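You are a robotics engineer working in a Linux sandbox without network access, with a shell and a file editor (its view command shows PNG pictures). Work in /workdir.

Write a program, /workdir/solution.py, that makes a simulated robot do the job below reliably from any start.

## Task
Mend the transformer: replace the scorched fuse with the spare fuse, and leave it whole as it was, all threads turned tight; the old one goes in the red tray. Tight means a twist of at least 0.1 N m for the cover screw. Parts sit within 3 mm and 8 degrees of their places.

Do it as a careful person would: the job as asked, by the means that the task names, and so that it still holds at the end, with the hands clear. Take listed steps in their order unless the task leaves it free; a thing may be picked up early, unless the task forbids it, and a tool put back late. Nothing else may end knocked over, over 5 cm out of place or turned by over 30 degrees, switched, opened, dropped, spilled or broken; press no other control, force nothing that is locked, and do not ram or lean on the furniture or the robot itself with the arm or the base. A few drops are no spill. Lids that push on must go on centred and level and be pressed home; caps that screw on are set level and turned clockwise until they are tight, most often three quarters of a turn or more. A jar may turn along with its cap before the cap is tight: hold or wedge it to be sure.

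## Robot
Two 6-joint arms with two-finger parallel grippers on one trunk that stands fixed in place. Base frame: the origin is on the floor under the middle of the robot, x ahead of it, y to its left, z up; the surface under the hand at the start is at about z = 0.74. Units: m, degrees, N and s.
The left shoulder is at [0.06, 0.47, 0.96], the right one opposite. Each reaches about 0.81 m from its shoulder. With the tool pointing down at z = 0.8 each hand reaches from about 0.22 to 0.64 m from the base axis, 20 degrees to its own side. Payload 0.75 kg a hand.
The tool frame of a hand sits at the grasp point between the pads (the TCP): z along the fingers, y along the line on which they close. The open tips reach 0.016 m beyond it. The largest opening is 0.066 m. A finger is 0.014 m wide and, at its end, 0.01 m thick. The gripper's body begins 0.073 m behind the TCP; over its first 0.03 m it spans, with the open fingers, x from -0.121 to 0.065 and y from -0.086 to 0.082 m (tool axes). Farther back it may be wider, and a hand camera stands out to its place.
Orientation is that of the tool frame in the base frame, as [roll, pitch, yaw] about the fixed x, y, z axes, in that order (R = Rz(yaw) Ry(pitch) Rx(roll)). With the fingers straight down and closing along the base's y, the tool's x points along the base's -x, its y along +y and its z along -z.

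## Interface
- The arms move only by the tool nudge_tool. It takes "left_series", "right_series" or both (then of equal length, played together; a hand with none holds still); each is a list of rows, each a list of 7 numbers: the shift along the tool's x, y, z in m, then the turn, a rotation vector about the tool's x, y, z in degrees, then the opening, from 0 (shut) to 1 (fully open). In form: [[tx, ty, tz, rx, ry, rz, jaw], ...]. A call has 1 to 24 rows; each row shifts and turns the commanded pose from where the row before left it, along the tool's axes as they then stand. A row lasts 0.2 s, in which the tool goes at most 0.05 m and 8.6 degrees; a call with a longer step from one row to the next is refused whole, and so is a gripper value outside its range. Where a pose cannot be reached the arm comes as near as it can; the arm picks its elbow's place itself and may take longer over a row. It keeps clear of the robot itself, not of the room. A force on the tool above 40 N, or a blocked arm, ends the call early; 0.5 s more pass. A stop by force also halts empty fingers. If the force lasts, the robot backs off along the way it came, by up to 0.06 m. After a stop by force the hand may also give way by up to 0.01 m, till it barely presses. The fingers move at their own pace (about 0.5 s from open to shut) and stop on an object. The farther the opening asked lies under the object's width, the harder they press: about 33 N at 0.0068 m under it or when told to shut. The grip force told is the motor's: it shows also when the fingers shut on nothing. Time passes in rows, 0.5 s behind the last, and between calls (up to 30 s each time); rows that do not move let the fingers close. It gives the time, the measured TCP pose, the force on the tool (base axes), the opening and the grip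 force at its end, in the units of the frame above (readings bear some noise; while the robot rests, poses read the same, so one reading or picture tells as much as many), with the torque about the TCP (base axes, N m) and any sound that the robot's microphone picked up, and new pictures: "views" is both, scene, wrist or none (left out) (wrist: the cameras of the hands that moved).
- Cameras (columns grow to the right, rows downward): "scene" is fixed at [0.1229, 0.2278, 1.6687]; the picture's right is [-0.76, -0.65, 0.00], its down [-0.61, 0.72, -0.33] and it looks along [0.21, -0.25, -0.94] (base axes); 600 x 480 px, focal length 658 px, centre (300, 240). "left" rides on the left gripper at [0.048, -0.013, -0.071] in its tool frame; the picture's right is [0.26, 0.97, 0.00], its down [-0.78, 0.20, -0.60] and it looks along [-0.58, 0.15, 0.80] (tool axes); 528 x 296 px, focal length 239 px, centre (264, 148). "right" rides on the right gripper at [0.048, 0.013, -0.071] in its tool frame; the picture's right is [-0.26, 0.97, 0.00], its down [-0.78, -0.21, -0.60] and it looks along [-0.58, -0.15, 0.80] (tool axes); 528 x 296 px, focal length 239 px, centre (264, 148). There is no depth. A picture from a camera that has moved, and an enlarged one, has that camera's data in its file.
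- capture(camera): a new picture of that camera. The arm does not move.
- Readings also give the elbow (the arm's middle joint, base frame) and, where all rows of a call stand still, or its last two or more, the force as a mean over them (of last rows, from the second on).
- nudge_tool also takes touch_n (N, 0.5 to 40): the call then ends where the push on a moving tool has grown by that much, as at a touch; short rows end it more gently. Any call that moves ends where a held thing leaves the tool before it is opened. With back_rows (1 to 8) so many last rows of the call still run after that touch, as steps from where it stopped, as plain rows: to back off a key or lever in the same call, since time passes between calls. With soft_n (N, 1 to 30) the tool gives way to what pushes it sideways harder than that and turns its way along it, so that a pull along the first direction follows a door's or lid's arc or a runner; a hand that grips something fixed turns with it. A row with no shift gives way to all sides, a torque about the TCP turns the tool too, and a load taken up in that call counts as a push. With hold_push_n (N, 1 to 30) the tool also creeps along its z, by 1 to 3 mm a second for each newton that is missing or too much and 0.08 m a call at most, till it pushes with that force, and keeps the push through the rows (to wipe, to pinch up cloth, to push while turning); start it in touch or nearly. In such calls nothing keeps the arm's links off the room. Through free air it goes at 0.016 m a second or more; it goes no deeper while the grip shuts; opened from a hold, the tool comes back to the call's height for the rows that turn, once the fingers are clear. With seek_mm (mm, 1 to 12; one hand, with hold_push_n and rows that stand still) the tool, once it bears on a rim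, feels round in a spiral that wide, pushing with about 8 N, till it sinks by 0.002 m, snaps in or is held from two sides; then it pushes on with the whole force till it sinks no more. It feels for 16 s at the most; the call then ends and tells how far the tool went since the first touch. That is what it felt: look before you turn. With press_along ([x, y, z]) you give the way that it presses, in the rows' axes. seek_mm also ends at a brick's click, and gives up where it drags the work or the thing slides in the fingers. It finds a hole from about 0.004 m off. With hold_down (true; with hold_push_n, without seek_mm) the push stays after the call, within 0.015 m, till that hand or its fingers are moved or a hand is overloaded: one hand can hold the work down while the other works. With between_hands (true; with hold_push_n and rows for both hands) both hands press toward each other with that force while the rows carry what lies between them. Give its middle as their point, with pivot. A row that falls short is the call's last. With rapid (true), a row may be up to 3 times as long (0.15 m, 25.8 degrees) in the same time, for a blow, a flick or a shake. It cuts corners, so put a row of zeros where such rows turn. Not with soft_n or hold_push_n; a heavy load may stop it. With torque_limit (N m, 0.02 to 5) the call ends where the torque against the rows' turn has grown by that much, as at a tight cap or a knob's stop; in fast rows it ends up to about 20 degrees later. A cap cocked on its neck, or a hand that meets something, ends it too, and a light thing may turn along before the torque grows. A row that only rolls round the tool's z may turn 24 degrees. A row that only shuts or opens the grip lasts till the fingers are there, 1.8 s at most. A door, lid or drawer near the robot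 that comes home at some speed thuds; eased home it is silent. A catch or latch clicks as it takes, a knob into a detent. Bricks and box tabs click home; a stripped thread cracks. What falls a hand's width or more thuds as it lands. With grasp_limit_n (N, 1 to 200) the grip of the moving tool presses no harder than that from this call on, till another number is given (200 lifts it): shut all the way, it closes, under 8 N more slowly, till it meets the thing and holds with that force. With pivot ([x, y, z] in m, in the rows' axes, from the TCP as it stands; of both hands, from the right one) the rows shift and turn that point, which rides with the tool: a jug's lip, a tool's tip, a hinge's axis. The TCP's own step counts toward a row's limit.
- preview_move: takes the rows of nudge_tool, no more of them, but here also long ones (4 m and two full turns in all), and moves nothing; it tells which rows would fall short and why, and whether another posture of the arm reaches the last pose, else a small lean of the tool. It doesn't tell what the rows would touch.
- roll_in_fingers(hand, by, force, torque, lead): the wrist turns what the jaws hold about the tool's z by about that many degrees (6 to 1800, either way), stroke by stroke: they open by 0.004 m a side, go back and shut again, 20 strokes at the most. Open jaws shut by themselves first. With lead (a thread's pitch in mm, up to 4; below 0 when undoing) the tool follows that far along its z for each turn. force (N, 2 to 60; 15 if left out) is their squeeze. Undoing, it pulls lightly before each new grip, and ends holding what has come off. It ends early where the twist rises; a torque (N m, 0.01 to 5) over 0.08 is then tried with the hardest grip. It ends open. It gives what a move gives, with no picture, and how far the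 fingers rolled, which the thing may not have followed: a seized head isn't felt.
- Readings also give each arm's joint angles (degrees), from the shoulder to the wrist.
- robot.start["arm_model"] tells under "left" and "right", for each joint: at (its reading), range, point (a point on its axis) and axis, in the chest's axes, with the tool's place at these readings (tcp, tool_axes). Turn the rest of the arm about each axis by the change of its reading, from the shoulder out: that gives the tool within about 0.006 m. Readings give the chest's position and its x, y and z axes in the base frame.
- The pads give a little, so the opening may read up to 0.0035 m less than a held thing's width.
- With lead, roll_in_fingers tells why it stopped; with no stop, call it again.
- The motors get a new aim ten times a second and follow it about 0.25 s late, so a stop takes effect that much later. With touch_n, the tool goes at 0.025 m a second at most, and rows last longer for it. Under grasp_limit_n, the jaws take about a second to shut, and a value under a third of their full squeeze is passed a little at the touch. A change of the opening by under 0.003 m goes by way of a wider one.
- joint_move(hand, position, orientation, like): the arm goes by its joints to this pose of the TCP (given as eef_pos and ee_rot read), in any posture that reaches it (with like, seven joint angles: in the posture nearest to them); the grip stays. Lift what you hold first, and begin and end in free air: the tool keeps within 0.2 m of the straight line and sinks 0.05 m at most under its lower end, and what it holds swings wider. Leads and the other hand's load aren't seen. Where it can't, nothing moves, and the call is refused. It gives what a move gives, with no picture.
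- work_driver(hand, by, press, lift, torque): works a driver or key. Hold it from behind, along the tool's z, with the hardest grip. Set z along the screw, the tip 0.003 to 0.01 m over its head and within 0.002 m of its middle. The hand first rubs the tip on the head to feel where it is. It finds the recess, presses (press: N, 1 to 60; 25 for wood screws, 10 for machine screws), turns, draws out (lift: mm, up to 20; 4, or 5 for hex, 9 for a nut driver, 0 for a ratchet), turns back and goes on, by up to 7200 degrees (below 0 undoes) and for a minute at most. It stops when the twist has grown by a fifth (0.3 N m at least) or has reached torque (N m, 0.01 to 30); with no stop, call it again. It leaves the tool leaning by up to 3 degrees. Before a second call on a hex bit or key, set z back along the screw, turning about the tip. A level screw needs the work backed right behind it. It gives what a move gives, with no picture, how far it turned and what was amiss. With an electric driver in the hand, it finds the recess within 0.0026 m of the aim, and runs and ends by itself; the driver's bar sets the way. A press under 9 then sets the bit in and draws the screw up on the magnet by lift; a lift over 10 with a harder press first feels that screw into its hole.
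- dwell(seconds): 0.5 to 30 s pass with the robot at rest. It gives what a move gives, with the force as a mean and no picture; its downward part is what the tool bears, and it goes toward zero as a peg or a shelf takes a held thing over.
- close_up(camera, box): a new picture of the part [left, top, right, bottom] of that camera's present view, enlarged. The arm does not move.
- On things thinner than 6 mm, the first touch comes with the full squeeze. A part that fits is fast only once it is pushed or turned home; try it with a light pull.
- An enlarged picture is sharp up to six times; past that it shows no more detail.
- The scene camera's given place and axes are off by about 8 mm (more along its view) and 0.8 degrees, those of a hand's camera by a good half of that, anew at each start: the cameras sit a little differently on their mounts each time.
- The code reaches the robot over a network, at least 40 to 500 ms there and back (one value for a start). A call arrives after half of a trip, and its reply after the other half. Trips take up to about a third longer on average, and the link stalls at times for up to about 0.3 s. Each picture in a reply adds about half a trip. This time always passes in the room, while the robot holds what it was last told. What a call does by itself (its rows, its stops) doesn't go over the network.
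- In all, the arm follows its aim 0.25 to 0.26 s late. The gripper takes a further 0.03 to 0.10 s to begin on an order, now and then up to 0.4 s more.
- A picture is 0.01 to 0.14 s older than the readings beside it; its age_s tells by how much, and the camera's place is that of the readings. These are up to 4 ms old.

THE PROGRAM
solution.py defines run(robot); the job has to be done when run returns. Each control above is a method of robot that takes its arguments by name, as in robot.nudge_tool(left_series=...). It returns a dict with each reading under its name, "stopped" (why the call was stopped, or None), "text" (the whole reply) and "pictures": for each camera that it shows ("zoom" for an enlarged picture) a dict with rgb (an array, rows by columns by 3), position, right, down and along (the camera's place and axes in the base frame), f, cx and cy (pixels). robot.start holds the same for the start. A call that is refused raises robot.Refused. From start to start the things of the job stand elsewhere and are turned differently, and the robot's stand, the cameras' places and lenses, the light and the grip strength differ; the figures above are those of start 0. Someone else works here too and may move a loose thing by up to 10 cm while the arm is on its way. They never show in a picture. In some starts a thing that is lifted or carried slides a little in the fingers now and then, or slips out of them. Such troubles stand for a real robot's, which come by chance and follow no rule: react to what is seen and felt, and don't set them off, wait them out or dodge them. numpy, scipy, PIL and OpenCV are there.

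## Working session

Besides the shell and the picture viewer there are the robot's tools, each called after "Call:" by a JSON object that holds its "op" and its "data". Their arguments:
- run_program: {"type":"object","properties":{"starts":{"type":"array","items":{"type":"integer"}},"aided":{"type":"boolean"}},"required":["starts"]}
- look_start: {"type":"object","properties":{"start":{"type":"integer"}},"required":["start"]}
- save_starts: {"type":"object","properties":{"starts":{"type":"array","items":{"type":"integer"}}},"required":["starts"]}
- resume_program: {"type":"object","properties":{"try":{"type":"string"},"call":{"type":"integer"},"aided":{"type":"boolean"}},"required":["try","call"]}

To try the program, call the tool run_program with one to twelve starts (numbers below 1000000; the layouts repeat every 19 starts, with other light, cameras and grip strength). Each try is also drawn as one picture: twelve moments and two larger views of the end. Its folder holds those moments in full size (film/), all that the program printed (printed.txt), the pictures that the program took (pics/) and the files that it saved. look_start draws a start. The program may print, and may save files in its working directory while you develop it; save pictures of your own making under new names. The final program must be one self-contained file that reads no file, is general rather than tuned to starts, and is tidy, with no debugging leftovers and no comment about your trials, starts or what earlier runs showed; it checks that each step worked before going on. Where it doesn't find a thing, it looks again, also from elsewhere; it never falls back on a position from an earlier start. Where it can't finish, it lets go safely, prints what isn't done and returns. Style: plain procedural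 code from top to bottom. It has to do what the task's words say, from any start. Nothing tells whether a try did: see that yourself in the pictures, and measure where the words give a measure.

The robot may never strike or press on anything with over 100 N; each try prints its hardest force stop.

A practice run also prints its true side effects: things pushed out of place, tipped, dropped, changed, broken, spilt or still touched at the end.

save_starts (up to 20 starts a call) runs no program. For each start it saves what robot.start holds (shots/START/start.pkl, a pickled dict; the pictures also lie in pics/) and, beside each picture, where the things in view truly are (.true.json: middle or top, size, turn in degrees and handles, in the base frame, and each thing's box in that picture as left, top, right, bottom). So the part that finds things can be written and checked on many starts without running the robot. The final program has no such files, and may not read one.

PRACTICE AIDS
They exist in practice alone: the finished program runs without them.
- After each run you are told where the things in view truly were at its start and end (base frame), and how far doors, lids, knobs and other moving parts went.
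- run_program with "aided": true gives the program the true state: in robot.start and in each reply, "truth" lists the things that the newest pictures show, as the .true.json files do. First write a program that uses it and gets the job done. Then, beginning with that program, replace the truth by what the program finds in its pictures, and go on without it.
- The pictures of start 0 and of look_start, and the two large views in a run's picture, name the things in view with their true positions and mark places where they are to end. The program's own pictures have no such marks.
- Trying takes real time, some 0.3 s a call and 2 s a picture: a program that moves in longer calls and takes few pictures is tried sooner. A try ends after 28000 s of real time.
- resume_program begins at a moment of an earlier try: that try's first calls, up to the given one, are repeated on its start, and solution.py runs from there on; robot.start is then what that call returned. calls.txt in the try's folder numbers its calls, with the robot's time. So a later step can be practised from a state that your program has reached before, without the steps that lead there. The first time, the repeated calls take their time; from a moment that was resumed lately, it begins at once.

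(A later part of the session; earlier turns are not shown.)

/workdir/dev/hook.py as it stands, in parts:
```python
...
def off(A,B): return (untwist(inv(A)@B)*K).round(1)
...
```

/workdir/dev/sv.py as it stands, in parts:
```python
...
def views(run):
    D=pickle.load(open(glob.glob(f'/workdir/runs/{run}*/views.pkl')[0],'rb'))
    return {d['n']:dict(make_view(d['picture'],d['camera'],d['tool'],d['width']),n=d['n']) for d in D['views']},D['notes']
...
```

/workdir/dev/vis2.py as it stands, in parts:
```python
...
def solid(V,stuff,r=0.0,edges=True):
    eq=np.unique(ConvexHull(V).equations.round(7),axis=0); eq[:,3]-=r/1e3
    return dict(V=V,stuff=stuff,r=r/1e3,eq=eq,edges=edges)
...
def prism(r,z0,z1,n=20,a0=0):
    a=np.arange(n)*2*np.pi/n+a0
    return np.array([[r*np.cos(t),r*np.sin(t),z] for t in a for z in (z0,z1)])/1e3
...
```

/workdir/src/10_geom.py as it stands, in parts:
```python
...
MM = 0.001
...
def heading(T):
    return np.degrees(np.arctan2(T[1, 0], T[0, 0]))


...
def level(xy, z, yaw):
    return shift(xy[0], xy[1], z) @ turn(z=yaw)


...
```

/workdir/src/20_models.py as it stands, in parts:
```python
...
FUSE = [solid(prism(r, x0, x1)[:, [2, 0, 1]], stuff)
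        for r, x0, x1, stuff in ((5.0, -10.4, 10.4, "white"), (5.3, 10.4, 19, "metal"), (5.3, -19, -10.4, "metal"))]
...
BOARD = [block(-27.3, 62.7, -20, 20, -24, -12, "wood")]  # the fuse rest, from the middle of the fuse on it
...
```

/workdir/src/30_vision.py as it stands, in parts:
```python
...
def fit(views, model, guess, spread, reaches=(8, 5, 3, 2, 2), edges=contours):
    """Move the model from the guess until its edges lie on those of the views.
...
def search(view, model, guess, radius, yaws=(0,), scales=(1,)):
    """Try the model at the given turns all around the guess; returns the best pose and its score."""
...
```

```bash
cd /workdir && cat src/30_vision.py src/40_detect.py; cat dev/hook.py dev/main.py dev/off.py dev/lg.sh dev/sv.py
```

```text
# ---------------------------------------------------------------- pictures

def nominal_mount(hand):
    side = 1 if hand == "right" else -1
    right, along = np.array([-0.2560 * side, 0.9667, 0]), np.array([-0.5762, -0.1526 * side, 0.8029])
    axes = Rotation.from_matrix(np.c_[right, np.cross(along, right), along]).as_matrix()
    return frame(axes, (0.048, 0.013 * side, -0.071))


def pixels(view, points):
    """Where points given in the camera's frame lie in the picture."""
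    return points[..., :2] / np.maximum(points[..., 2:], 0.004) * view["f"] + [view["cx"] - 0.5, view["cy"] - 0.5]


def project(view, points):
    return pixels(view, at(inv(view["camera"]), points))


def ground(view, uv, z):
    """Where the ray through a pixel meets the height z."""
    ray = view["camera"][:3, :3] @ [(uv[0] + 0.5 - view["cx"]) / view["f"], (uv[1] + 0.5 - view["cy"]) / view["f"], 1]
    eye = view["camera"][:3, 3]
    return eye + ray * (z - eye[2]) / min(ray[2], -1e-3)


def sample(image, uv):
    grid = np.asarray(uv, np.float32).reshape(-1, uv.shape[-2], 2)
    values = cv2.remap(image, grid[..., 0], grid[..., 1], cv2.INTER_LINEAR, borderMode=cv2.BORDER_REPLICATE)
    return values.reshape(uv.shape[:-1] + image.shape[2:])


def fill_hull(mask, uv):
    cv2.fillConvexPoly(mask, cv2.convexHull(np.round(uv).clip(-1e4, 1e4).astype(np.int32)), 1)


def make_view(picture, camera, tool=None, width=0.0):
    """A picture with its colours scaled so that the table is a grey of 1, and with the fingers masked."""
    view = dict(rgb=picture["rgb"], f=picture["f"], cx=picture["cx"], cy=picture["cy"], camera=camera, tool=tool)
    rgb = cv2.GaussianBlur(picture["rgb"].astype(np.float32), (0, 0), 0.8)
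    few = rgb[::4, ::4].reshape(-1, 3)
    total = few.sum(1).clip(1)
    greyish = (abs(few[:, 0] - few[:, 2]) < 0.11 * total) & (total > 150) & (total < 690)
    colour = rgb / (np.median(few[greyish], 0) if greyish.sum() > 200 else np.float32(110))
    view["colour"] = colour
    view["traits"] = np.dstack([0.7 * colour[..., 0] + 0.3 * colour[..., 1] - colour[..., 2], 0.6 * colour.mean(2)])
    hidden = np.zeros(rgb.shape[:2], np.uint8)
    if tool is not None:
        for side in (1, -1):
            fill_hull(hidden, project(view, at(tool, finger_tip(width, side, 62))))
    view["hidden"] = cv2.dilate(hidden, np.ones((7, 7), np.uint8))
    return view


def in_sight(view, uv):
    rows, columns = view["hidden"].shape
    seen = (uv[:, 0] > 3) & (uv[:, 0] < columns - 4) & (uv[:, 1] > 3) & (uv[:, 1] < rows - 4)
    seen[seen] = view["hidden"][uv[seen, 1].astype(int), uv[seen, 0].astype(int)] == 0
    return seen


def outward(normals, points):
    """Picture normals at points of the camera's frame, as directions square to the line of sight."""
    return np.c_[normals, -(normals * points[:, :2]).sum(1) / points[:, 2]]


def silhouette(view, T, part, spacing):
    """Points on the outline of one part, which T takes to the camera's frame, and their picture normals."""
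    V = part["points"]
    C = at(T, V)
    uv = pixels(view, C)
    hull = cv2.convexHull(uv.astype(np.float32), returnPoints=False).ravel()
    a, b = hull, np.roll(hull, -1)
    length = norm(uv[b] - uv[a], axis=1)
    count = np.minimum(length / spacing + 0.7, 60).astype(int) * (np.minimum(C[a, 2], C[b, 2]) > 0.005)
    count *= np.minimum(a, b) < part.get("free_corners", len(V))
    edge = np.repeat(np.arange(len(a)), count)
    along = (np.arange(len(edge)) - (np.cumsum(count) - count)[edge] + 0.5) / count[edge]
    points = V[a][edge] + along[:, None] * (V[b] - V[a])[edge]
    normals = unit(uv[b] - uv[a])[edge][:, ::-1] * [1, -1]
    return points + part["r"] * unit(outward(normals, at(T, points))) @ T[:3, :3], normals


def first_hit(model, eye, rays):
    """Which part each ray meets first; -1 for none."""
    nearest, index = np.full(len(rays), np.inf), np.full(len(rays), -1)
    for i, part in enumerate(model):
        slope = rays @ part["planes"][:, :3].T
        t = -(part["planes"][:, :3] @ eye + part["planes"][:, 3]) / np.where(abs(slope) < 1e-12, 1e-12, slope)
        enter, leave = np.where(slope < 0, t, 0).max(1), np.where(slope >= 0, t, np.inf).min(1)
        hit = (enter < leave) & (enter < nearest)
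        nearest[hit], index[hit] = enter[hit], i
    return index


def contours(view, X, model, spacing=3.0, everywhere=False):
    """The edges that the model shows at the pose X: points, picture normals and the change of warmth
    and lightness to be expected across them (zeros where any change will do)."""
    T = inv(view["camera"]) @ X
    outlines = [(i, *silhouette(view, T, part, spacing)) for i, part in enumerate(model) if part["outlined"]]
    owner = np.concatenate([np.full(len(points), i) for i, points, _ in outlines])
    points, normals = np.vstack([o[1] for o in outlines]), np.vstack([o[2] for o in outlines])
    C = at(T, points)
    side, eye = unit(outward(normals, C)), inv(T)[:3, 3]
    inner = first_hit(model, eye, (C - 0.3 * MM * side) @ T[:3, :3])
    outer = first_hit(model, eye, (C + 0.8 * MM * side) @ T[:3, :3])
    warm = np.array([WARMTH.get(part["stuff"], 0) for part in model] + [0])
    light = np.array([LIGHTNESS.get(part["stuff"], 2) for part in model] + [2])
    warmer, lighter = np.sign(warm[inner] - warm[outer]), np.sign(light[inner] - light[outer])
    expected = np.c_[warmer, lighter * (warmer == 0)]
    keep = (inner == owner) & (expected.any(1) | (outer < 0))
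    if not everywhere:
        keep &= in_sight(view, pixels(view, C))
    return points[keep], normals[keep], expected[keep]


def contrast(inside, outside, expected, light=None):
    change = (inside - outside) / (((inside + outside)[..., 1:] / 2 if light is None else light) + 0.3)
    return np.where(expected.any(-1), (change * expected).sum(-1), norm(change, axis=-1))


def find_edges(view, uv, normals, expected, reach):
    """The offset along each normal to the best edge within reach (px), and its strength."""
    t = np.arange(-np.ceil(reach) - 1, np.ceil(reach) + 1.01, 0.5)
    values = sample(view["traits"], uv[:, None] + normals[:, None] * t[:, None])
    g, t = contrast(values[:, :-4], values[:, 4:], expected[:, None], values[..., 1:].mean(1, keepdims=True)), t[2:-2]
    i, k = np.arange(len(uv)), np.argmax(g * (1 - 0.5 * (t / reach) ** 2), 1).clip(1, len(t) - 2)
    for _ in range(2):
        k = (k + (g[i, k + 1] > g[i, k]) - (g[i, k - 1] > g[i, k]).astype(int)).clip(1, len(t) - 2)
    a, b, c = g[i, k - 1], g[i, k], g[i, k + 1]
    offset = t[k] + 0.5 * np.clip(0.5 * (a - c) / np.minimum(a - 2 * b + c, -1e-9), -1, 1)
    return offset, b * (b >= np.maximum(a, c))


def fit(views, model, guess, spread, reaches=(8, 5, 3, 2, 2), edges=contours):
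    """Move the model from the guess until its edges lie on those of the views.

    spread: how far the guess may be off (m and degrees, along and about the model's axes).
    Returns the pose and the share of the model's edges that were found."""
    prior = np.diag(1 / np.r_[spread[:3], np.radians(spread[3:])] ** 2)
    X, found, total = guess, 0, 0
    for reach in reaches:
        matches, total = [], 0
        for view in views:
            points, normals, expected = edges(view, X, model)
            total += len(points)
            if len(points):
                zoom = max(1, view["f"] / 240) ** (0.8 if reach > 3 else 0.4) if view["tool"] is not None else 1
                uv = project(view, at(X, points))
                offset, strength = find_edges(view, uv, normals, expected, reach * zoom)
                k = strength > 0.03
                uv = uv + offset[:, None] * normals
                matches.append((view, points[k], normals[k], uv[k], zoom, np.minimum(strength[k] / 0.12, 1)))
        for _ in range(4):
            A, b, found = prior.copy(), -prior @ untwist(inv(guess) @ X), 0
            for view, points, normals, uv, zoom, weight in matches:
                T = inv(view["camera"]) @ X
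                C = at(T, points)
                miss = ((uv - pixels(view, C)) * normals).sum(1) / zoom
                slope = (outward(normals, C) * view["f"] / zoom / C[:, 2:]) @ T[:3, :3]
                J = np.c_[slope, np.cross(points, slope)]
                w = weight / (1 + (miss / (0.3 * reach)) ** 2) ** 2 * min(1, 3 / reach)
                A += J.T @ (J * w[:, None])
                b += J.T @ (w * miss)
                found += (abs(miss) < 0.9).sum()
            X = X @ twist(np.linalg.solve(A, b))
    return X, found / max(total, 20)


def search(view, model, guess, radius, yaws=(0,), scales=(1,)):
    """Try the model at the given turns all around the guess; returns the best pose and its score."""
    centre = np.vstack([part["points"] for part in model]).mean(0)
    C = at(inv(view["camera"]) @ guess, centre)
    if C[2] < 0.02:
        return guess, 0.0
    span = radius * view["f"] / C[2]
    step = max(1.5, span / 14)
    grid = np.arange(-span, span + 0.1, step)
    offsets = np.array([(u, v) for u in grid for v in grid if np.hypot(u, v) <= span + 0.1])
    traits = cv2.GaussianBlur(view["traits"], (0, 0), 0.4 * step)
    visible = cv2.copyMakeBorder(1 - view["hidden"][1:-1, 1:-1], 1, 1, 1, 1, cv2.BORDER_CONSTANT).astype(np.float32)
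    size = np.ptp(project(view, at(guess, np.vstack([part["points"] for part in model]))), axis=0).max()
    eye, best = view["camera"][:3, 3], (0.0, guess, offsets[0] * 0)
    for yaw in yaws:
        for scale in scales:
            X = guess @ shift(*centre) @ turn(z=yaw) @ shift(*-centre)
            X = shift(*(at(X, centre) - eye) * (1 / scale - 1)) @ X
            points, normals, expected = contours(view, X, model, max(2.0, size / 30), everywhere=True)
            if len(points) < 6:
                continue
            uv = project(view, at(X, points)) + offsets[:, None]
            g = contrast(sample(traits, uv - step * normals), sample(traits, uv + step * normals), expected)
            g = np.clip(g / 0.2, -0.5, 1) * np.where(expected.any(1), 1, 0.4)
            score = (g * sample(visible, uv)).mean(1)
            if score.max() > best[0]:
                best = (score.max(), X, offsets[score.argmax()])
    score, X, offset = best
    middle = at(X, centre)
    return shift(*ground(view, project(view, middle) + offset, middle[2]) - middle) @ X, score


def finger_edges(view, X, model):
    T = inv(view["camera"]) @ X
    points, normals = (np.vstack(a) for a in zip(*[silhouette(view, T, part, 3.0) for part in model]))
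    return points, normals, np.tile([0, -1], (len(points), 1))


def calibrate(pictures, hand, width):
    """The hand camera's place on the gripper, from where the fingertips show in its pictures."""
    mount = nominal_mount(hand)
    view = make_view(dict(pictures[0], rgb=np.mean([p["rgb"] for p in pictures], 0)), mount)
    tips = [dict(points=finger_tip(width, side, 22), r=0.0, free_corners=4) for side in (1, -1)]
    points, normals, expected = finger_edges(view, np.eye(4), tips)
    uv = project(view, points)
    offsets = np.array([(u, v) for u in range(-28, 29, 2) for v in range(-28, 29, 2)])
    C, fits = at(inv(mount), points).mean(0), []
    for scale in (0.88, 0.92, 0.96, 1, 1.04, 1.08, 1.12):
        moved = (uv - uv.mean(0)) * scale + uv.mean(0) + offsets[:, None]
        g = contrast(sample(view["traits"], moved - 2 * normals), sample(view["traits"], moved + 2 * normals), expected)
        du, dv = offsets[np.minimum(g, 0.2).mean(1).argmax()]
        guess = shift(*mount[:3, :3] @ ((C + np.array([du, dv, 0]) * C[2] / view["f"]) / scale - C))
        fits.append(fit([view], tips, guess, [6 * MM] * 3 + [0.3] * 3, (5, 4, 3, 2, 2), finger_edges))
    X, share = max(fits, key=lambda f: f[1])
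    return inv(X) @ mount, share


# ---------------------------------------------------------------- finding things by colour and shape

# z: height of the model's origin; area: what shows in its colour from above (m^2); period: of its symmetry (degrees)
THINGS = {"cover": dict(model=COVER, colour="blue", z=TABLE + 60 * MM, area=0.0071, period=180),
          "tray": dict(model=TRAY, colour="red", z=TABLE + 24 * MM, area=0.0088, period=180),
          "rest": dict(model=BOARD + FUSE, colour="wood", z=TABLE + 24 * MM, area=0.0032, period=360),
          "stand": dict(model=STAND, colour="wood", z=TABLE + 66 * MM, area=0.0064, period=90),
          "base": dict(model=BASE, colour="dark", z=TABLE + 60 * MM, area=0.005, period=360),
          "spare": dict(model=FUSE, colour="light fleck", z=TABLE + 5.3 * MM, area=0.00025, period=180),
          "scorched": dict(model=SCORCHED, colour="dark fleck", z=TABLE + 5.3 * MM, area=0.0004, period=180)}


def colour_mask(view, name):
    c = view["colour"]
    total = c.sum(2) + 0.15
    r, g, b = (c[..., i] / total for i in range(3))
    if name == "dark":
        return (total < 1.9) & (b - r < 0.04)
    if name == "light fleck":
        return (total > 1.25 * cv2.medianBlur((25 * total).clip(0, 255).astype(np.uint8), 51) / 25) & (abs(r - b) < 0.06)
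    if name == "dark fleck":
        return total < 0.68 * cv2.medianBlur((25 * total).clip(0, 255).astype(np.uint8), 51) / 25
    if name == "blue":
        return b - r > 0.075
    if name == "red":
        return (r - g > 0.14) & (g - b < 0.09)
    return (r - b > 0.085) & (r - g < 0.16) & (g - b > 0.035)


def on_table(point):
    return 0.1 < point[0] < 0.75 and abs(point[1]) < 0.7


def shape_mask(view, X, parts):
    mask = np.zeros_like(view["hidden"])
    for part in parts:
        fill_hull(mask, project(view, at(X, part["points"])))
    return mask


def colour_match(view, X, model, mask, fill):
    """How well the colour fills the thing's outline and stops there, from 0 to 1."""
    shape = shape_mask(view, X, model[:1])
    free = (view["hidden"] == 0) & (shape_mask(view, X, model[1:]) == 0)
    inside = (shape > 0) & free
    ring = (cv2.dilate(shape, np.ones((13, 13), np.uint8)) > cv2.dilate(shape, np.ones((7, 7), np.uint8))) & free
    if inside.sum() < 30 or ring.sum() < 30:
        return 0.0
    return min(1.0, mask[inside].mean() / fill) * max(0.0, 1 - 2 * mask[ring].mean())


def likeness(view, name, guess, mask):
    """Fit the thing from the guess; returns how well it then matches the view, and its pose."""
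    model = THINGS[name]["model"]
    X, share = fit([view], model, guess, [0.02, 0.02, 0.008, 2, 2, 15], (6, 4, 3, 2))
    if name == "rest":  # the white fuse tells one end from the other
        X = max((X, X @ shift(x=2 * model[0]["points"][:, 0].mean()) @ turn(z=180)),
                key=lambda Y: sample(view["colour"], project(view, at(Y, FUSE[0]["points"] / 2)))[:, 2].mean())
        X, share = fit([view], model, X, [0.005, 0.005, 0.005, 2, 2, 5], (3, 2))
    seen = len(contours(view, X, model)[0]) / max(1, len(contours(view, X, model, everywhere=True)[0]))
    if name in FUSES:  # unlike a stripe, it has ends
        beyond = project(view, at(X, [[x * MM, 0, 0] for x in (-32, -29, -26, 26, 29, 32)]))
        beyond = beyond[in_sight(view, beyond)]
        share *= 1 - sample(mask.astype(np.float32), beyond).mean() if len(beyond) else 0.0
    if name == "spare":  # round and shiny, it is light on one side only
        return np.sqrt(share * seen) * colour_match(view, X, model, mask, 0.6), X
    if name == "base":  # of many colours, it is known by its edges alone
        return share * np.sqrt(seen), X
    return share * np.sqrt(seen) * colour_match(view, X, model, mask, 1.0), X


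def sightings(view, name):
    """Every place where the view may show the thing, as (score, pose)."""
    thing = THINGS[name]
    model, mask = thing["model"], colour_mask(view, thing["colour"])
    middle, length = model[0]["points"].mean(0), np.ptp(model[0]["points"][:, 0])
    count, _, stats, centres = cv2.connectedComponentsWithStats(
        cv2.morphologyEx(mask.astype(np.uint8), cv2.MORPH_OPEN, np.ones((3, 3), np.uint8)))
    found = []
    for i in range(1, count):
        spot = ground(view, centres[i], thing["z"] + middle[2])
        C = at(inv(view["camera"]), spot)
        size = stats[i, cv2.CC_STAT_AREA] * (C[2] / view["f"]) ** 2 / thing["area"]
        if on_table(spot) and 0.2 < size < 3.5:
            X, _ = search(view, model, shift(*spot - middle), 0.03, range(0, thing["period"], 12))
            found.append(max((likeness(view, name, X @ shift(x=slide * length), mask) for slide in (0, -0.15, 0.15)),
                             key=lambda sighting: sighting[0]))
    return found
import pickle, time
np.set_printoptions(precision=2,suppress=True,linewidth=200)
K=np.array([1e3,1e3,1e3,57.3,57.3,57.3])
DEV=dict(n=0,truth={},views=[],n0=0)
class Spy:
    def __init__(s,r):
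        s.r=r; s.start=r.start; s.Refused=r.Refused; s.see(r.start)
    def see(s,x):
        for t in x.get('truth',[]):
            if 'centre' in t: DEV['truth'][t['name']]=dict(t,n=DEV['n'])
    def __getattr__(s,k):
        f=getattr(s.r,k)
        def g(**kw):
            x=f(**kw)
            if k!='preview_move': DEV['n']+=1
            s.see(x); return x
        return g
_make_view=make_view
def make_view(picture,camera,tool=None,width=0.0):
    v=_make_view(picture,camera,tool,width); v['n']=DEV['n']+DEV['n0']
    if tool is not None or picture['rgb'].shape[0]==480: DEV['views'].append(dict(n=v['n'],picture={k:picture[k] for k in('rgb','f','cx','cy')},camera=camera,tool=tool,width=width))
    return v
def say(*a):
    with open('out.txt','a') as f: print(DEV['n']+DEV['n0'],f"t{S['now']['clock']:.0f}" if 'now' in S else '',*[round(x,3) if isinstance(x,float) else x for x in a],file=f)
def note(**kw): DEV.setdefault('notes',[]).append(dict(n=DEV['n']+DEV['n0'],**kw))
def tr(*names):
    return ' '.join(f"[{n} {t['centre']} y{t['yaw']:.0f} t{t['tilt']}{'' if t['n']>=DEV['n']-1 else ' old'}]" for n in names for k,t in DEV['truth'].items() if k.endswith(n) or k.startswith(n+' fuse'))
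def st(h): return f"F={reading(h,'force')} Tz={reading(h,'ft_torque')[2]} w={width(h)*1e3:.1f} {' '.join(S.get('sounds',[]))}"
def off(A,B): return (untwist(inv(A)@B)*K).round(1)
def mark(name,**kw):
    pickle.dump(dict(S={k:v for k,v in S.items() if k not in('robot','now')},n=DEV['n']+DEV['n0'],**kw),open(f'state_{name}.pkl','wb')); say('MARK',name)
def resume(robot,run,name):
    D=pickle.load(open(f'/workdir/runs/{run}/state_{name}.pkl','rb')); S.update(D['S']); S['robot']=robot; S['now']=robot.start; DEV['n0']=D['n']; return D
def dump(): pickle.dump(dict(views=DEV['views'],notes=DEV.get('notes',[])),open('views.pkl','wb'))
def spied(f):
    def g(robot):
        try: f(Spy(robot))
        finally: dump()
    return g
def shorts(hand):
    for l in S['now']['text'].split('\n'):
        if 'out of reach' in l: say('SHORT',hand,l[l.find('can:')+4:][:150],reading(hand,'joint angles'),reading(hand,'eef_pos'))
_run=run
@spied
def run(robot):
    import traceback
    try: _run(robot)
    except Exception as e:
        say('EXC',' < '.join(f'{f.name}:{f.lineno}' for f in traceback.extract_tb(e.__traceback__)[::-1]),repr(e)); print('EXC',repr(e))
import sys,glob,os,pickle,time
for f in sorted(glob.glob('/workdir/src/[1-8]*.py')): exec(compile(open(f).read(),f,'exec'))
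np.set_printoptions(precision=2,suppress=True,linewidth=200)
K=np.array([1e3,1e3,1e3,57.3,57.3,57.3])
def tool_of(st,h): return frame(Rotation.from_euler('xyz',st[h+'_ee_rot'],degrees=True).as_matrix(),st[h+'_eef_pos'])
def scene_cam(p): return frame(Rotation.from_matrix(np.c_[p['right'],p['down'],p['along']]).as_matrix(),p['position'])
def survey_data(run):
    D=pickle.load(open(f'/workdir/runs/{run}/log.pkl','rb')); T=pickle.load(open(f'/workdir/runs/{run}/truth.pkl','rb')); st=D['start']
    cam={h:calibrate([st['pictures'][h]]+[l['reply']['pictures'][h] for l in D['log'][:4] if h in l['reply'].get('pictures',{})],h,st[h+'_gripper_width'])[0] for h in HANDS}
    V=[]
    for i,l in enumerate([dict(reply=st,state=st,tag='start')]+D['log']):
        for k,p in l['reply'].get('pictures',{}).items():
            if k=='scene': v=make_view(p,scene_cam(p))
            else:
                h=l['tag'] if k=='zoom' else k; t=tool_of(l['state'],h); v=make_view(p,t@cam[h],t,l['state'][h+'_gripper_width'])
            v['tag']=l['tag']; v['kind']=k; v['i']=i; V.append(v)
    return T,V
RUNS=sorted([os.path.basename(r) for r in glob.glob('/workdir/runs/01[567]_*')],key=lambda r:int(r.split('start')[1]))
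def draw(v,X,model,s=2,im=None):
    if im is None: im=cv2.resize(v['rgb'],None,fx=s,fy=s,interpolation=cv2.INTER_CUBIC)
    P,N,E=contours(v,X,model)
    for u,e in zip(project(v,at(X,P)),E): cv2.circle(im,tuple(np.round(((u+0.5)*s-0.5)*16).astype(int)),12,(255,0,255) if e[0] else (0,255,0) if e[1] else (0,255,255),-1,cv2.LINE_AA,4)
    return im
def rect(v,X,xr,yr,z,s=8,axes='xy',grid=True):
    gx,gy=np.meshgrid(np.arange(xr[0],xr[1],1/s),np.arange(yr[1],yr[0],-1/s))
    P={'xy':np.dstack([gx,gy,0*gx+z]),'xz':np.dstack([gx,0*gx+z,gy]),'yz':np.dstack([0*gx+z,gx,gy])}[axes]/1e3
    u=project(v,at(X,P)).astype(np.float32)
    im=cv2.remap(v['rgb'],u[...,0],u[...,1],cv2.INTER_CUBIC)
    if not grid: return im
    for x in range(int(np.ceil(xr[0]/5))*5,xr[1],5):
        for y in range(int(np.ceil(yr[0]/5))*5,yr[1],5):
            cv2.circle(im,(int((x-xr[0])*s),int((yr[1]-y)*s)),1,(0,255,0) if x%10==0 and y%10==0 else (0,160,255),-1)
        if x%10==0: cv2.putText(im,str(x),(int((x-xr[0])*s)-6,10),0,0.35,(0,255,0))
    for y in range(int(np.ceil(yr[0]/10))*10,yr[1],10): cv2.putText(im,str(y),(0,int((yr[1]-y)*s)+4),0,0.35,(0,255,0))
    return im
def label(im,t): cv2.putText(im,str(t),(3,14),0,0.45,(0,0,0),3); cv2.putText(im,str(t),(3,14),0,0.45,(255,255,0),1); return im
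def show(ims,cols=2,name='v'):
    H=max(i.shape[0] for i in ims);W=max(i.shape[1] for i in ims); rows=(len(ims)+cols-1)//cols
    M=np.zeros((rows*H,cols*W,3),np.uint8)
    for k,i in enumerate(ims): M[k//cols*H:k//cols*H+i.shape[0],k%cols*W:k%cols*W+i.shape[1]]=i
    cv2.imwrite(f'/workdir/tmp/{name}.png',M[...,::-1])
def say(*a): pass
def note(**k): pass
def off(A,B): return (untwist(inv(A)@B)*K).round(1)
#!/bin/bash
# lg.sh run [grep pattern]
f=$(ls -d /workdir/runs/$1*/ | head -1)out.txt
grep -E "${2:-.}" $f | sed -E 's/ t0\]/]/g; s/ +/ /g; s/\[ /[/g; s/ \]/]/g; s/np.(float|int)64//g; s/STOPPED stopped in row/STOP/; s/; the commanded pose is now the measured one//; s/\(the readings are from after the stop\)//; s/([ \[-])0\./\1./g' | cut -c1-${3:-200}
"sv.py run cols scale [n ...] : draw noted fits on the views"
exec(open('/workdir/dev/off.py').read())
def views(run):
    D=pickle.load(open(glob.glob(f'/workdir/runs/{run}*/views.pkl')[0],'rb'))
    return {d['n']:dict(make_view(d['picture'],d['camera'],d['tool'],d['width']),n=d['n']) for d in D['views']},D['notes']
if __name__=='__main__':
    V,N=views(sys.argv[1]); s=float(sys.argv[3]); want=[int(a) for a in sys.argv[4:]] or list(V); ims=[]
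    for n in want:
        v=V[n]; im=cv2.resize(v['rgb'],None,fx=s,fy=s,interpolation=cv2.INTER_CUBIC)
        for t in N:
            if t['n']==n and 'model' in t: draw(v,t['X'],eval(t['model']) if isinstance(t['model'],str) else t['model'],s,im)
        ims.append(label(im,n))
    show(ims,int(sys.argv[2]))
```

```bash
cd /workdir && cat > final.sh <<'EOF'
#!/bin/bash
cd /workdir; cat src/[1-9]*.py | grep -v '#D$' > solution.py
python3 -c "import ast;ast.parse(open('/workdir/solution.py').read())" && python3 -m pyflakes solution.py 2>&1 | head; wc solution.py
EOF
chmod +x final.sh; ./final.sh; cat src/60_plan.py
```

```text
python3.13: No module named pyflakes
 1777 10735 79196 solution.py
# ---------------------------------------------------------------- keeping clear of things

# Boxes round each thing, in its own frame: x from, x to, half the width, height above the table
BOXES = {"base": [(-0.068, 0.096, 0.029, 0.06)],
         "cover": [(-0.066, 0.066, 0.027, 0.062)],
         "tray": [(-0.055, 0.055, 0.04, 0.024)],
         "rest": [(-0.028, 0.063, 0.02, 0.03)],
         "stand": [(-0.04, 0.04, 0.04, 0.066), (-0.022, 0.022, 0.022, 0.215)],
         "spare": [(-0.019, 0.019, 0.006, 0.011)],
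         "scorched": [(-0.019, 0.019, 0.006, 0.011)]}
OUTLINE = np.array([(-121, -25), (-121, 25), (-30, 86), (30, 86), (65, 35), (65, -35), (30, -86), (-30, -86)]) * MM
BODY = np.array([[*scale * (a + t * (b - a)), -z] for a, b in zip(OUTLINE, np.roll(OUTLINE, 1, 0)) for t in (0, 0.33, 0.67)
                 for scale, z in ((0.6, 0.073), (1, 0.073), (1, 0.12), (1, 0.17))])
FINGERS = np.vstack([finger_tip(0.026, side, length) for side in (1, -1) for length in (30, 60)])
COVER_RIM = np.array([[x, y, -55] for x in np.linspace(-66, 66, 7) for y in (-27, 0, 27)]) * MM
NOTHING = np.zeros((0, 3))
# Balls round one side of the shut gripper that the robot keeps off its trunk (centre, radius); two ride on the finger
BALLS = np.array([[1, 5, 10, 34], [0, 6, -45, 54], [3, 42, -102, 70], [-118, 10, -115, 31], [55, 0, -92, 37]]) * MM


def room(points, ignore=()):
    """The least distance from the points to the things on the table."""
    least = 1.0
    for name, X in S["place"].items():
        if name not in ignore:
            x, y, z = at(inv(level(X[:2, 3], TABLE, heading(X))), points).T
            for x0, x1, half, top in BOXES[name]:
                out = np.c_[np.maximum(x0 - x, x - x1), abs(y) - half, z - top]
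                least = min(least, (norm(out.clip(0), axis=1) + out.max(1).clip(None, 0)).min())
    return least


def footprint(name):
    """Points round a thing, at the height of the table."""
    X = S["place"][name]
    outline = [[x, y, 0] for x0, x1, half, _ in BOXES[name] for x in np.linspace(x0, x1, 5) for y in (half, -half)]
    return at(level(X[:2, 3], TABLE, heading(X)), outline)


def trunk_room(hand, T, opening=AJAR):
    """How far the gripper stays from where the robot would stop it at the front or the top of its trunk."""
    balls = BALLS + np.outer([1, 1, 0, 0, 0], [0, 0.033 * opening, 0, 0])
    balls = np.r_[balls, balls * [1, -1, 1, 1]]
    out = at(advanced(T, -S["skew"][hand]), balls[:, :3])[:, [0, 2]] - S["trunk"]
    return (norm(out.clip(0), axis=1) - balls[:, 3]).min()


def shortfall(hand, name, grips, ignore):
    """How far to draw a thing away from the trunk so that the hand has room at these (pose, opening) pairs."""
    distance, most = 0.0, 0.035 - S["drawn"].get(name, 0.0)
    while (distance < most and min(trunk_room(hand, shift(distance) @ T, opening) for T, opening in grips) < 0.012
           and room(footprint(name) + [distance, 0, 0], ignore) > 0.006):
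        distance += 1 * MM
    say("shortfall", name, distance, S["place"][name][0, 3], S["skew"][hand][:3] * 1e3)  #D
    return distance


def arm_points(hand, T, load=NOTHING):
    """Points on the gripper, on its load and under the forearm."""
    wrist, root = at(T, [0, 0, -0.2]), shoulder(hand)
    along = unit(wrist - root)
    bend = np.sqrt(max(0.0, 0.306 ** 2 - (stretch(hand, T) / 2) ** 2))
    elbow = (wrist + root) / 2 + bend * unit([0, 0, 1] - along[2] * along)
    forearm = wrist + np.linspace(0, 1, 8)[:, None] * (elbow - wrist) - [0, 0, 0.04]
    return np.r_[at(T, np.r_[BODY, FINGERS, load]), forearm]


def ease(hand, T, ignore=()):
    """The hand's room at a pose, less a toll for a stretched arm and a wound-up wrist; below 0 it is no use."""
    reach, roll = stretch(hand, T), abs(wrist_roll(hand, T))
    if reach > 0.592 or roll > 150:
        return -reach - roll / 1000
    space = min(room(arm_points(hand, T), ignore), trunk_room(hand, T), 0.04)
    return space - 0.4 * max(0.0, reach - 0.555) - roll * 3e-5


def best_grip(hand, name, grip, ignore=()):
    """The grip (the tool's pose in the thing's frame) or its half-turned twin, whichever comes easier."""
    return max((grip, turn(z=180) @ grip), key=lambda G: ease(hand, S["place"][name] @ G, (name, *ignore)))


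def fuse_grip(pitch=0):
    """Fingers across the fuse's middle; a pitch leans the wrist back along the fuse for more reach."""
    return DOWN @ turn(y=-pitch) @ shift(-pitch * 0.13 * MM, 0, -11.5 * MM)


COVER_GRIP = shift(z=-3 * MM) @ DOWN


def free_spots(hand):
    """Points in the hand's reach on the strip of table that the things stand on, and the strip's limits."""
    xs = np.concatenate([footprint(name)[:, 0] for name in ("base", "tray", "rest")])
    near, far = np.clip(min(xs), 0.21, 0.31), max(xs)
    grid = np.array([(x, y) for x in np.arange(max(near + 0.02, 0.26), far - 0.02, 0.01) for y in np.arange(-0.5, 0.5, 0.015)])
    reach = norm(grid - shoulder(hand)[:2], axis=1)
    return grid[(reach > 0.25) & (reach < 0.59)], near, far


def detour(xy):
    """A toll for a spot that is far from the base or behind the screwdriver."""
    base, stand = (S["place"][name][:2, 3] for name in ("base", "stand"))
    return 0.05 * norm(xy - base) + 0.15 * max(0.0, 0.15 - norm(np.linspace(base, xy, 8) - stand, axis=1).min())


def parking_place(hand, grip):
    """Where to stand the cover: with room round it, close to the base and out of the way of the fuses."""
    spots, near, far = free_spots(hand)
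    tray, options = S["place"]["tray"][:2, 3], []
    for xy in spots:
        if room(np.array([[*xy, TABLE]]), ["cover"]) < 0.035:
            continue
        for swing in range(-90, 91, 15):
            X = level(xy, TABLE + 55 * MM, heading(S["place"]["cover"]) + swing)
            rim = at(X, COVER_RIM)
            if near - 0.005 < rim[:, 0].min() and rim[:, 0].max() < far + 0.01:
                toll = detour(xy) + 0.06 * max(0.0, 0.25 - norm(xy - tray)) + 3e-5 * abs(swing)
                options.append((min(room(rim, ["cover"]), 0.045) - toll, toll, X))
    options.sort(key=lambda option: -option[0])
    rated = [(min(score, ease(hand, X @ grip, ["cover"]) + 0.005 - toll), X) for score, toll, X in options[:1000]]
    if not rated:
        raise Failed("there is no room to put the cover down")
    say("parking", max(r[0] for r in rated), len(options))  #D
    return max(rated, key=lambda option: option[0])[1]


def relay_place(hand, other, pitch, name):
    """Where a fuse can lie for one hand to take it upright and the other at the pitch: (ease, pose)."""
    best = (-9.0, None)
    for xy in free_spots(hand)[0]:
        toll = detour(xy) + 0.5 * max(0.0, 0.055 - room(np.array([[*xy, TABLE]]), [name]))
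        if 0.04 - toll > best[0] and norm(xy - shoulder(other)[:2]) < 0.7:
            for swing in (0, 30, -30):
                X = level(xy, TABLE + 5.3 * MM, bearing(other, xy) + 180 + swing)
                score = ease(other, X @ fuse_grip(pitch), [name])
                if score - toll > best[0]:
                    score = min(score, max(ease(hand, X @ turn(z=flip) @ fuse_grip(), [name]) for flip in (0, 180)))
                    best = max(best, (score - toll, X), key=lambda option: option[0])
    return best


def release_pose(hand, held):
    """The easiest pose from which a fuse, held so, drops well inside the tray: (ease, pose)."""
    tray, options = S["place"]["tray"], []
    for x, y in [(x, y) for x in (0, -0.022, 0.022) for y in (0, -0.01, 0.01)]:
        point = at(tray, [x, y, 6 * MM])
        for roll in (0, -30, 30, -60, 60):
            for limit in (0.56, 0.575, 0.588):
                upright = level(point[:2], point[2], bearing(hand, point) + 180 - roll) @ DOWN
                T = within_reach(hand, upright, limit - 0.01) @ shift(*-held[:3, 3])
                options.append((ease(hand, T, ["tray", "scorched"]) - 0.3 * np.hypot(x, y) - 2e-4 * lean(T), T))
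    return max(options, key=lambda option: option[0])


def viewpoint(hand, point):
    """A pose from which the hand's camera sees the point beyond the shut fingers."""
    poses = [level(point[:2], point[2], bearing(hand, point) + 180 - roll) @ DOWN @ turn(y=-pitch) @ shift(0.02, 0, -0.17)
             for pitch in range(0, 46, 5) for roll in (0, -30, 30, -60, 60)]
    return max(poses, key=lambda T: ease(hand, T) - 2e-4 * lean(T))


def raised(T, z):
    return shift(z=max(0.0, z - T[2, 3])) @ T


def crossing(hand, A, B):
    """Poses from A, over the hand, to B, with the wrist turning the way that its range allows."""
    roll = reading(hand, "joint angles")[6] * (1 if hand == "right" else -1)
    roll += wrap(wrist_roll(hand, A) - roll)
    swing = bearing(hand, B[:3, 3]) - bearing(hand, A[:3, 3]) + roll - wrist_roll(hand, B)
    first, last = (gap(level(T[:2, 3], T[2, 3], heading(T)) @ DOWN, T) for T in (A, B))
    poses = []
    for t in np.linspace(0, 1, int(max(norm(B[:3, 3] - A[:3, 3]) / 0.038, abs(swing) / 7.5)) + 2):
        p = A[:3, 3] + t * (B[:3, 3] - A[:3, 3])
        upright = level(p[:2], p[2], heading(A) + t * swing) @ DOWN
        poses.append(within_reach(hand, advanced(upright, first + t * (last - first)), 0.588))
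    return poses


def travel(hand, goal, opening=None, load=NOTHING, ignore=(), make_way=True):
    """Up, across and down to the goal, no higher than the things on the way make it needful.
    The other hand is first sent out of the way."""
    if S["at work"] - {hand} and make_way:
        stand_by(HANDS[hand == "left"])
    S["at work"].add(hand)
    routes = []
    for z in np.arange(0.80, 1.03, 0.02):
        route = crossing(hand, raised(tool(hand), z), raised(goal, z))
        space = min(min(room(arm_points(hand, T, load), ignore), trunk_room(hand, T, OPEN) + 0.015) for T in route)
        routes.append((min(space, 0.025) - 0.03 * z, route))
        if space >= 0.025:
            break
    route = max(routes, key=lambda option: option[0])[1]
    say("travel", hand, goal[:3, 3], "z", min(T[2, 3] for T in route), "room", max(r[0] for r in routes) + 0.024)  #D
    if norm(route[-1][:3, 3] - goal[:3, 3]) < MM:
        route = route[:-1]
    if move(hand, within_reach(hand, goal, 0.594), opening, via=route):
        raise Failed(f"the {hand} arm was stopped on its way: {S['now']['stopped']}")


def stand_by(hand):
    if hand in S["at work"]:
        point = np.array([0.25, 0.36 if hand == "left" else -0.36])
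        travel(hand, level(point, 1.05, bearing(hand, point) + 180) @ DOWN, make_way=False)
        S["at work"].remove(hand)


def clear_hands():
    for hand in HANDS:
        stand_by(hand)
```

```bash
cd /workdir && ls runs | tail -15; dev/lg.sh 047_start58 | sed -n '/MARK fit_spare/,$p' | head -60
```

```text
040_start56
041_start56
042_start56
043_start56
044_start56
045_start51
045_start52
045_start54
045_start56
046_start54
046_start56
047_start54
047_start56
047_start57
047_start58
189 t319 MARK fit_spare
189 t319 shortfall rest .0 .319 [. . .]
189 t319 relay .01 right 20 [.31 -.29]
189 t319 travel right [.32 .07 .86] z .862 room .025
191 t331 recognise rest [(0.6)] [.32 .11 .76]
191 t331 travel right [.32 .11 .83] z .825 room .025
193 t334 locate .781 [-1.3 -. -1.1 .9 -.4 -.1]
193 t334 travel right [.32 .11 .81] z .82 room .024
195 t336 locate .576 [-4.9 -.9 .5 .1 -. .]
199 t340 locate .59 [-1.4 -.5 -.8 -. . .]
201 t342 locate .348 [1.3 1.8 .3 -. -.3 -.4]
201 t342 at fuse [-. .21 .95] F=[1.4, 3.6, 4.2] Tz=0.0 w=26.0 
202 t344 TROUBLE fit_spare the fingers missed the spare fuse [cover [.305, -.137, .767] y-10] [base [.314, -.036, .768] y-12] [screw [.305, -.136, .791] y-37] [spare [.319, .114, .764] y-96 t24] [scor
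204 t347 shortfall rest .0 .321 [. . .]
204 t347 relay .01 right 20 [.31 -.29]
204 t347 travel right [.31 .07 .86] z .82 room .024
206 t358 recognise rest [(0.66)] [.32 .11 .76]
206 t358 travel right [.32 .11 .82] z .825 room .025
208 t360 locate .741 [.7 -1.6 .6 -5. .3 .1]
208 t360 travel right [.34 .11 .81] z .82 room .024
210 t362 locate .595 [-4.5 -.9 -.2 -.3 -.1 -.1]
214 t367 locate .604 [-1.4 -2. -.7 -.2 -.1 .1]
216 t369 locate .347 [-1.5 -.6 . -.2 -.2 -.]
216 t369 at fuse [4.26 -.3 .82] F=[-2.7, -6.7, 3.1] Tz=0.1 w=26.1 
218 t371 locate .35 [.2 -.4 .1 -.2 -. .1]
218 t371 at fuse [2.66 .4 4.58] F=[-5.5, -12.2, 3.1] Tz=0.07 w=26.1 
220 t372 locate .356 [-.1 -.1 . -.2 -.2 -.1]
220 t372 at fuse [.47 -.29 4.7] F=[-1.8, -3.9, 3.1] Tz=0.07 w=26.1 
221 t374 travel right [.25 -.36 1.05] z .82 room .024
223 t379 travel left [.3 .32 1.08] z 1.059 room .025
225 t382 travel left [.3 .12 1.08] z 1.075 room .025
227 t385 travel left [.25 .36 1.05] z 1.05 room .025
228 t388 travel right [.3 -.32 1.08] z 1.063 room .025
230 t391 travel right [.3 -.12 1.08] z 1.075 room .025
232 t394 travel right [.25 -.36 1.05] z 1.05 room .025
233 t397 recognise spare [(0.88), (0.73), (0.73), (0.71), (0.67), (0.65)] [.21 -.43 .75]
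233 t397 TROUBLE fit_spare the fingers missed the spare fuse [cover [.305, -.137, .767] y-10] [base [.314, -.036, .768] y-12] [screw [.305, -.136, .791] y-37] [spare [.191, -.397, .745] y48 t94] [scor
233 t397 relay -1 None None None
233 t397 TROUBLE fit_spare the spare fuse is out of reach [cover [.305, -.137, .767] y-10] [base [.314, -.036, .768] y-12] [screw [.305, -.136, .791] y-37] [spare [.191, -.397, .745] y48 t94] [scorche
233 t397 relay -1 None None None
233 t397 TROUBLE fit_spare the spare fuse is out of reach [cover [.305, -.137, .767] y-10] [base [.314, -.036, .768] y-12] [screw [.305, -.136, .791] y-37] [spare [.191, -.397, .745] y48 t94] [scorche
233 t397 relay -1 None None None
233 t397 TROUBLE fit_spare the spare fuse is out of reach [cover [.305, -.137, .767] y-10] [base [.314, -.036, .768] y-12] [screw [.305, -.136, .791] y-37] [spare [.191, -.397, .745] y48 t94] [scorche
233 t397 relay -1 None None None
233 t397 TROUBLE fit_spare the spare fuse is out of reach [cover [.305, -.137, .767] y-10] [base [.314, -.036, .768] y-12] [screw [.305, -.136, .791] y-37] [spare [.191, -.397, .745] y48 t94] [scorche
```

```bash
cd /workdir && python3 dev/sv.py 047_start58 2 1.5 193 195 199 201
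```

```text
(no output)
```

View /workdir/tmp/v.png

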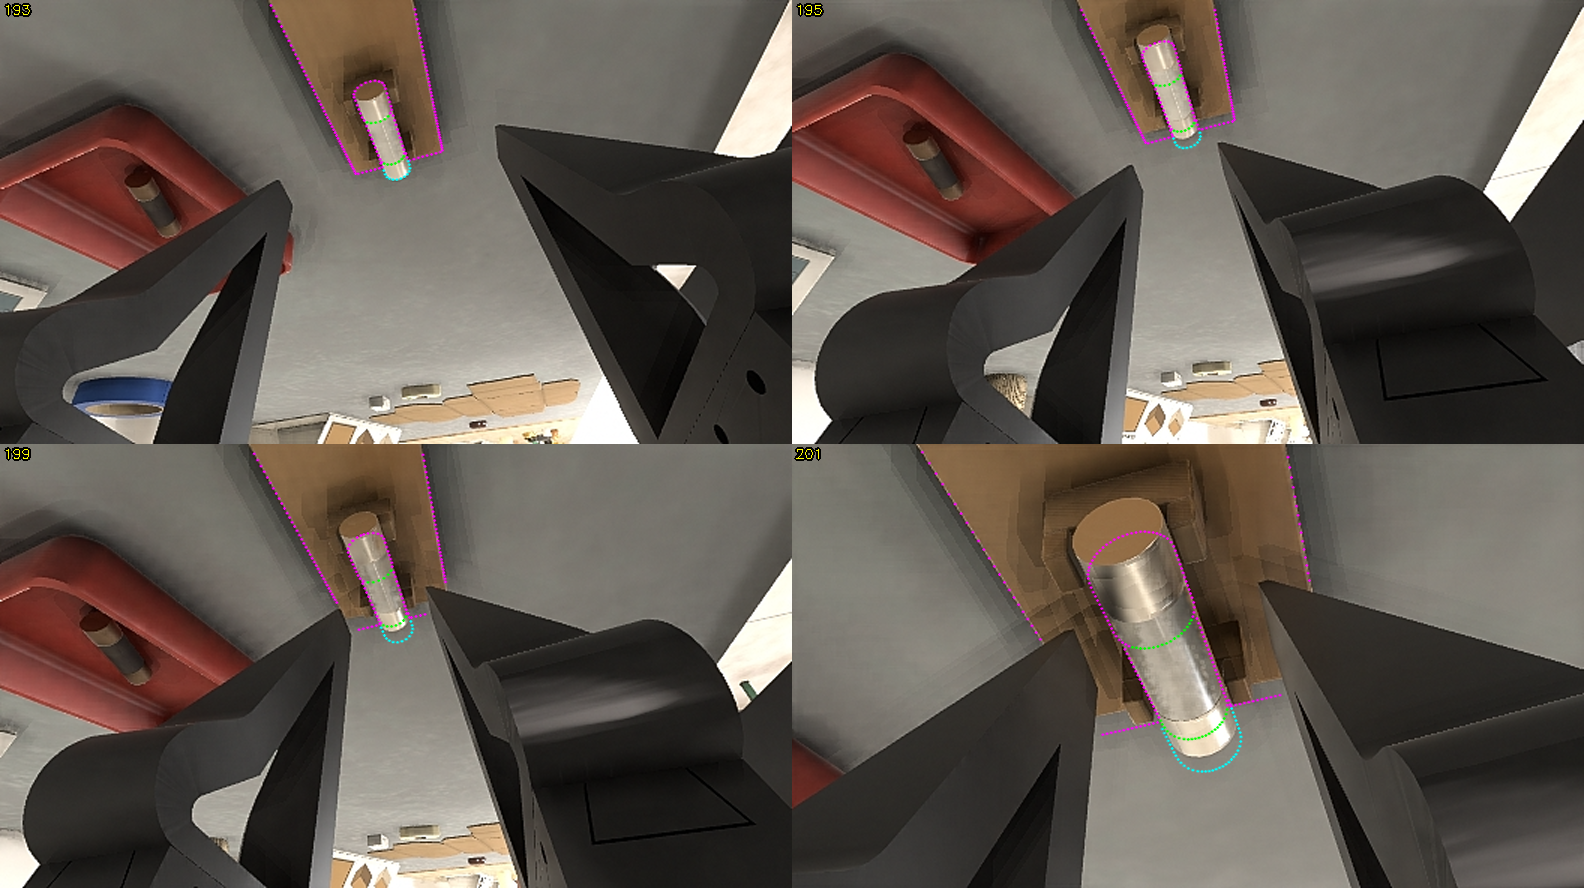

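```bash
cd /workdir && cat > dev/h1.py <<'EOF'
exec(open('/workdir/dev/sv.py').read().split("if __name__")[0])
V,N=views('047_start58')
DISC=[solid(prism(5.3,19,19.2)[:,[2,0,1]],'wood')]
M0=BOARD+FUSE; M1=BOARD+FUSE+DISC
X0=[t['X'] for t in N if t['n']==193 and 'model' in t][0]; X0=level(X0[:2,3],X0[2,3],heading(X0))
def loc2(view,model,guess,radius,tilt=0.5,heave=4*MM):
    X,_=search(view,model,guess,radius,(-4,0,4))
    sp=[max(radius,4*MM)]*2+[heave,tilt,tilt,4]
    return [fit([view],model,G,sp) for G in (X,guess)]
for n,r in ((193,.012),(195,.02),(199,.004),(201,.002)):
    for nm,M in (('old',M0),('disc',M1)):
        print(n,nm,[(round(s,2),off(X0,X)[:3]) for X,s in loc2(V[n],M,X0,r)])
EOF
python3 dev/h1.py
```

```text
193 old [(np.float64(0.61), array([-8.6,  0.1,  0.2])), (np.float64(0.79), array([0.4, 0.1, 0.2]))]
193 disc [(np.float64(0.83), array([0.5, 0.1, 0.2])), (np.float64(0.83), array([0.5, 0.1, 0.2]))]
195 old [(np.float64(0.58), array([-6.5, -4.2,  1.1])), (np.float64(0.78), array([-1.3, -4.2,  1.1]))]
195 disc [(np.float64(0.88), array([-1. , -4.2,  1.2])), (np.float64(0.88), array([-1. , -4.2,  1.3]))]
199 old [(np.float64(0.67), array([-1.3, -4.7,  0.4])), (np.float64(0.16), array([ 2.2, -3.5,  2.5]))]
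199 disc [(np.float64(0.76), array([-1. , -4.7,  0.5])), (np.float64(0.16), array([-0.6, -3.2,  0.8]))]
201 old [(np.float64(0.39), array([ 2.3, -3. ,  0.7])), (np.float64(0.4), array([-1. , -2.8,  0.9]))]
201 disc [(np.float64(0.6), array([-1.5, -3.1,  0.8])), (np.float64(0.52), array([-1.3, -3. ,  0.9]))]
```

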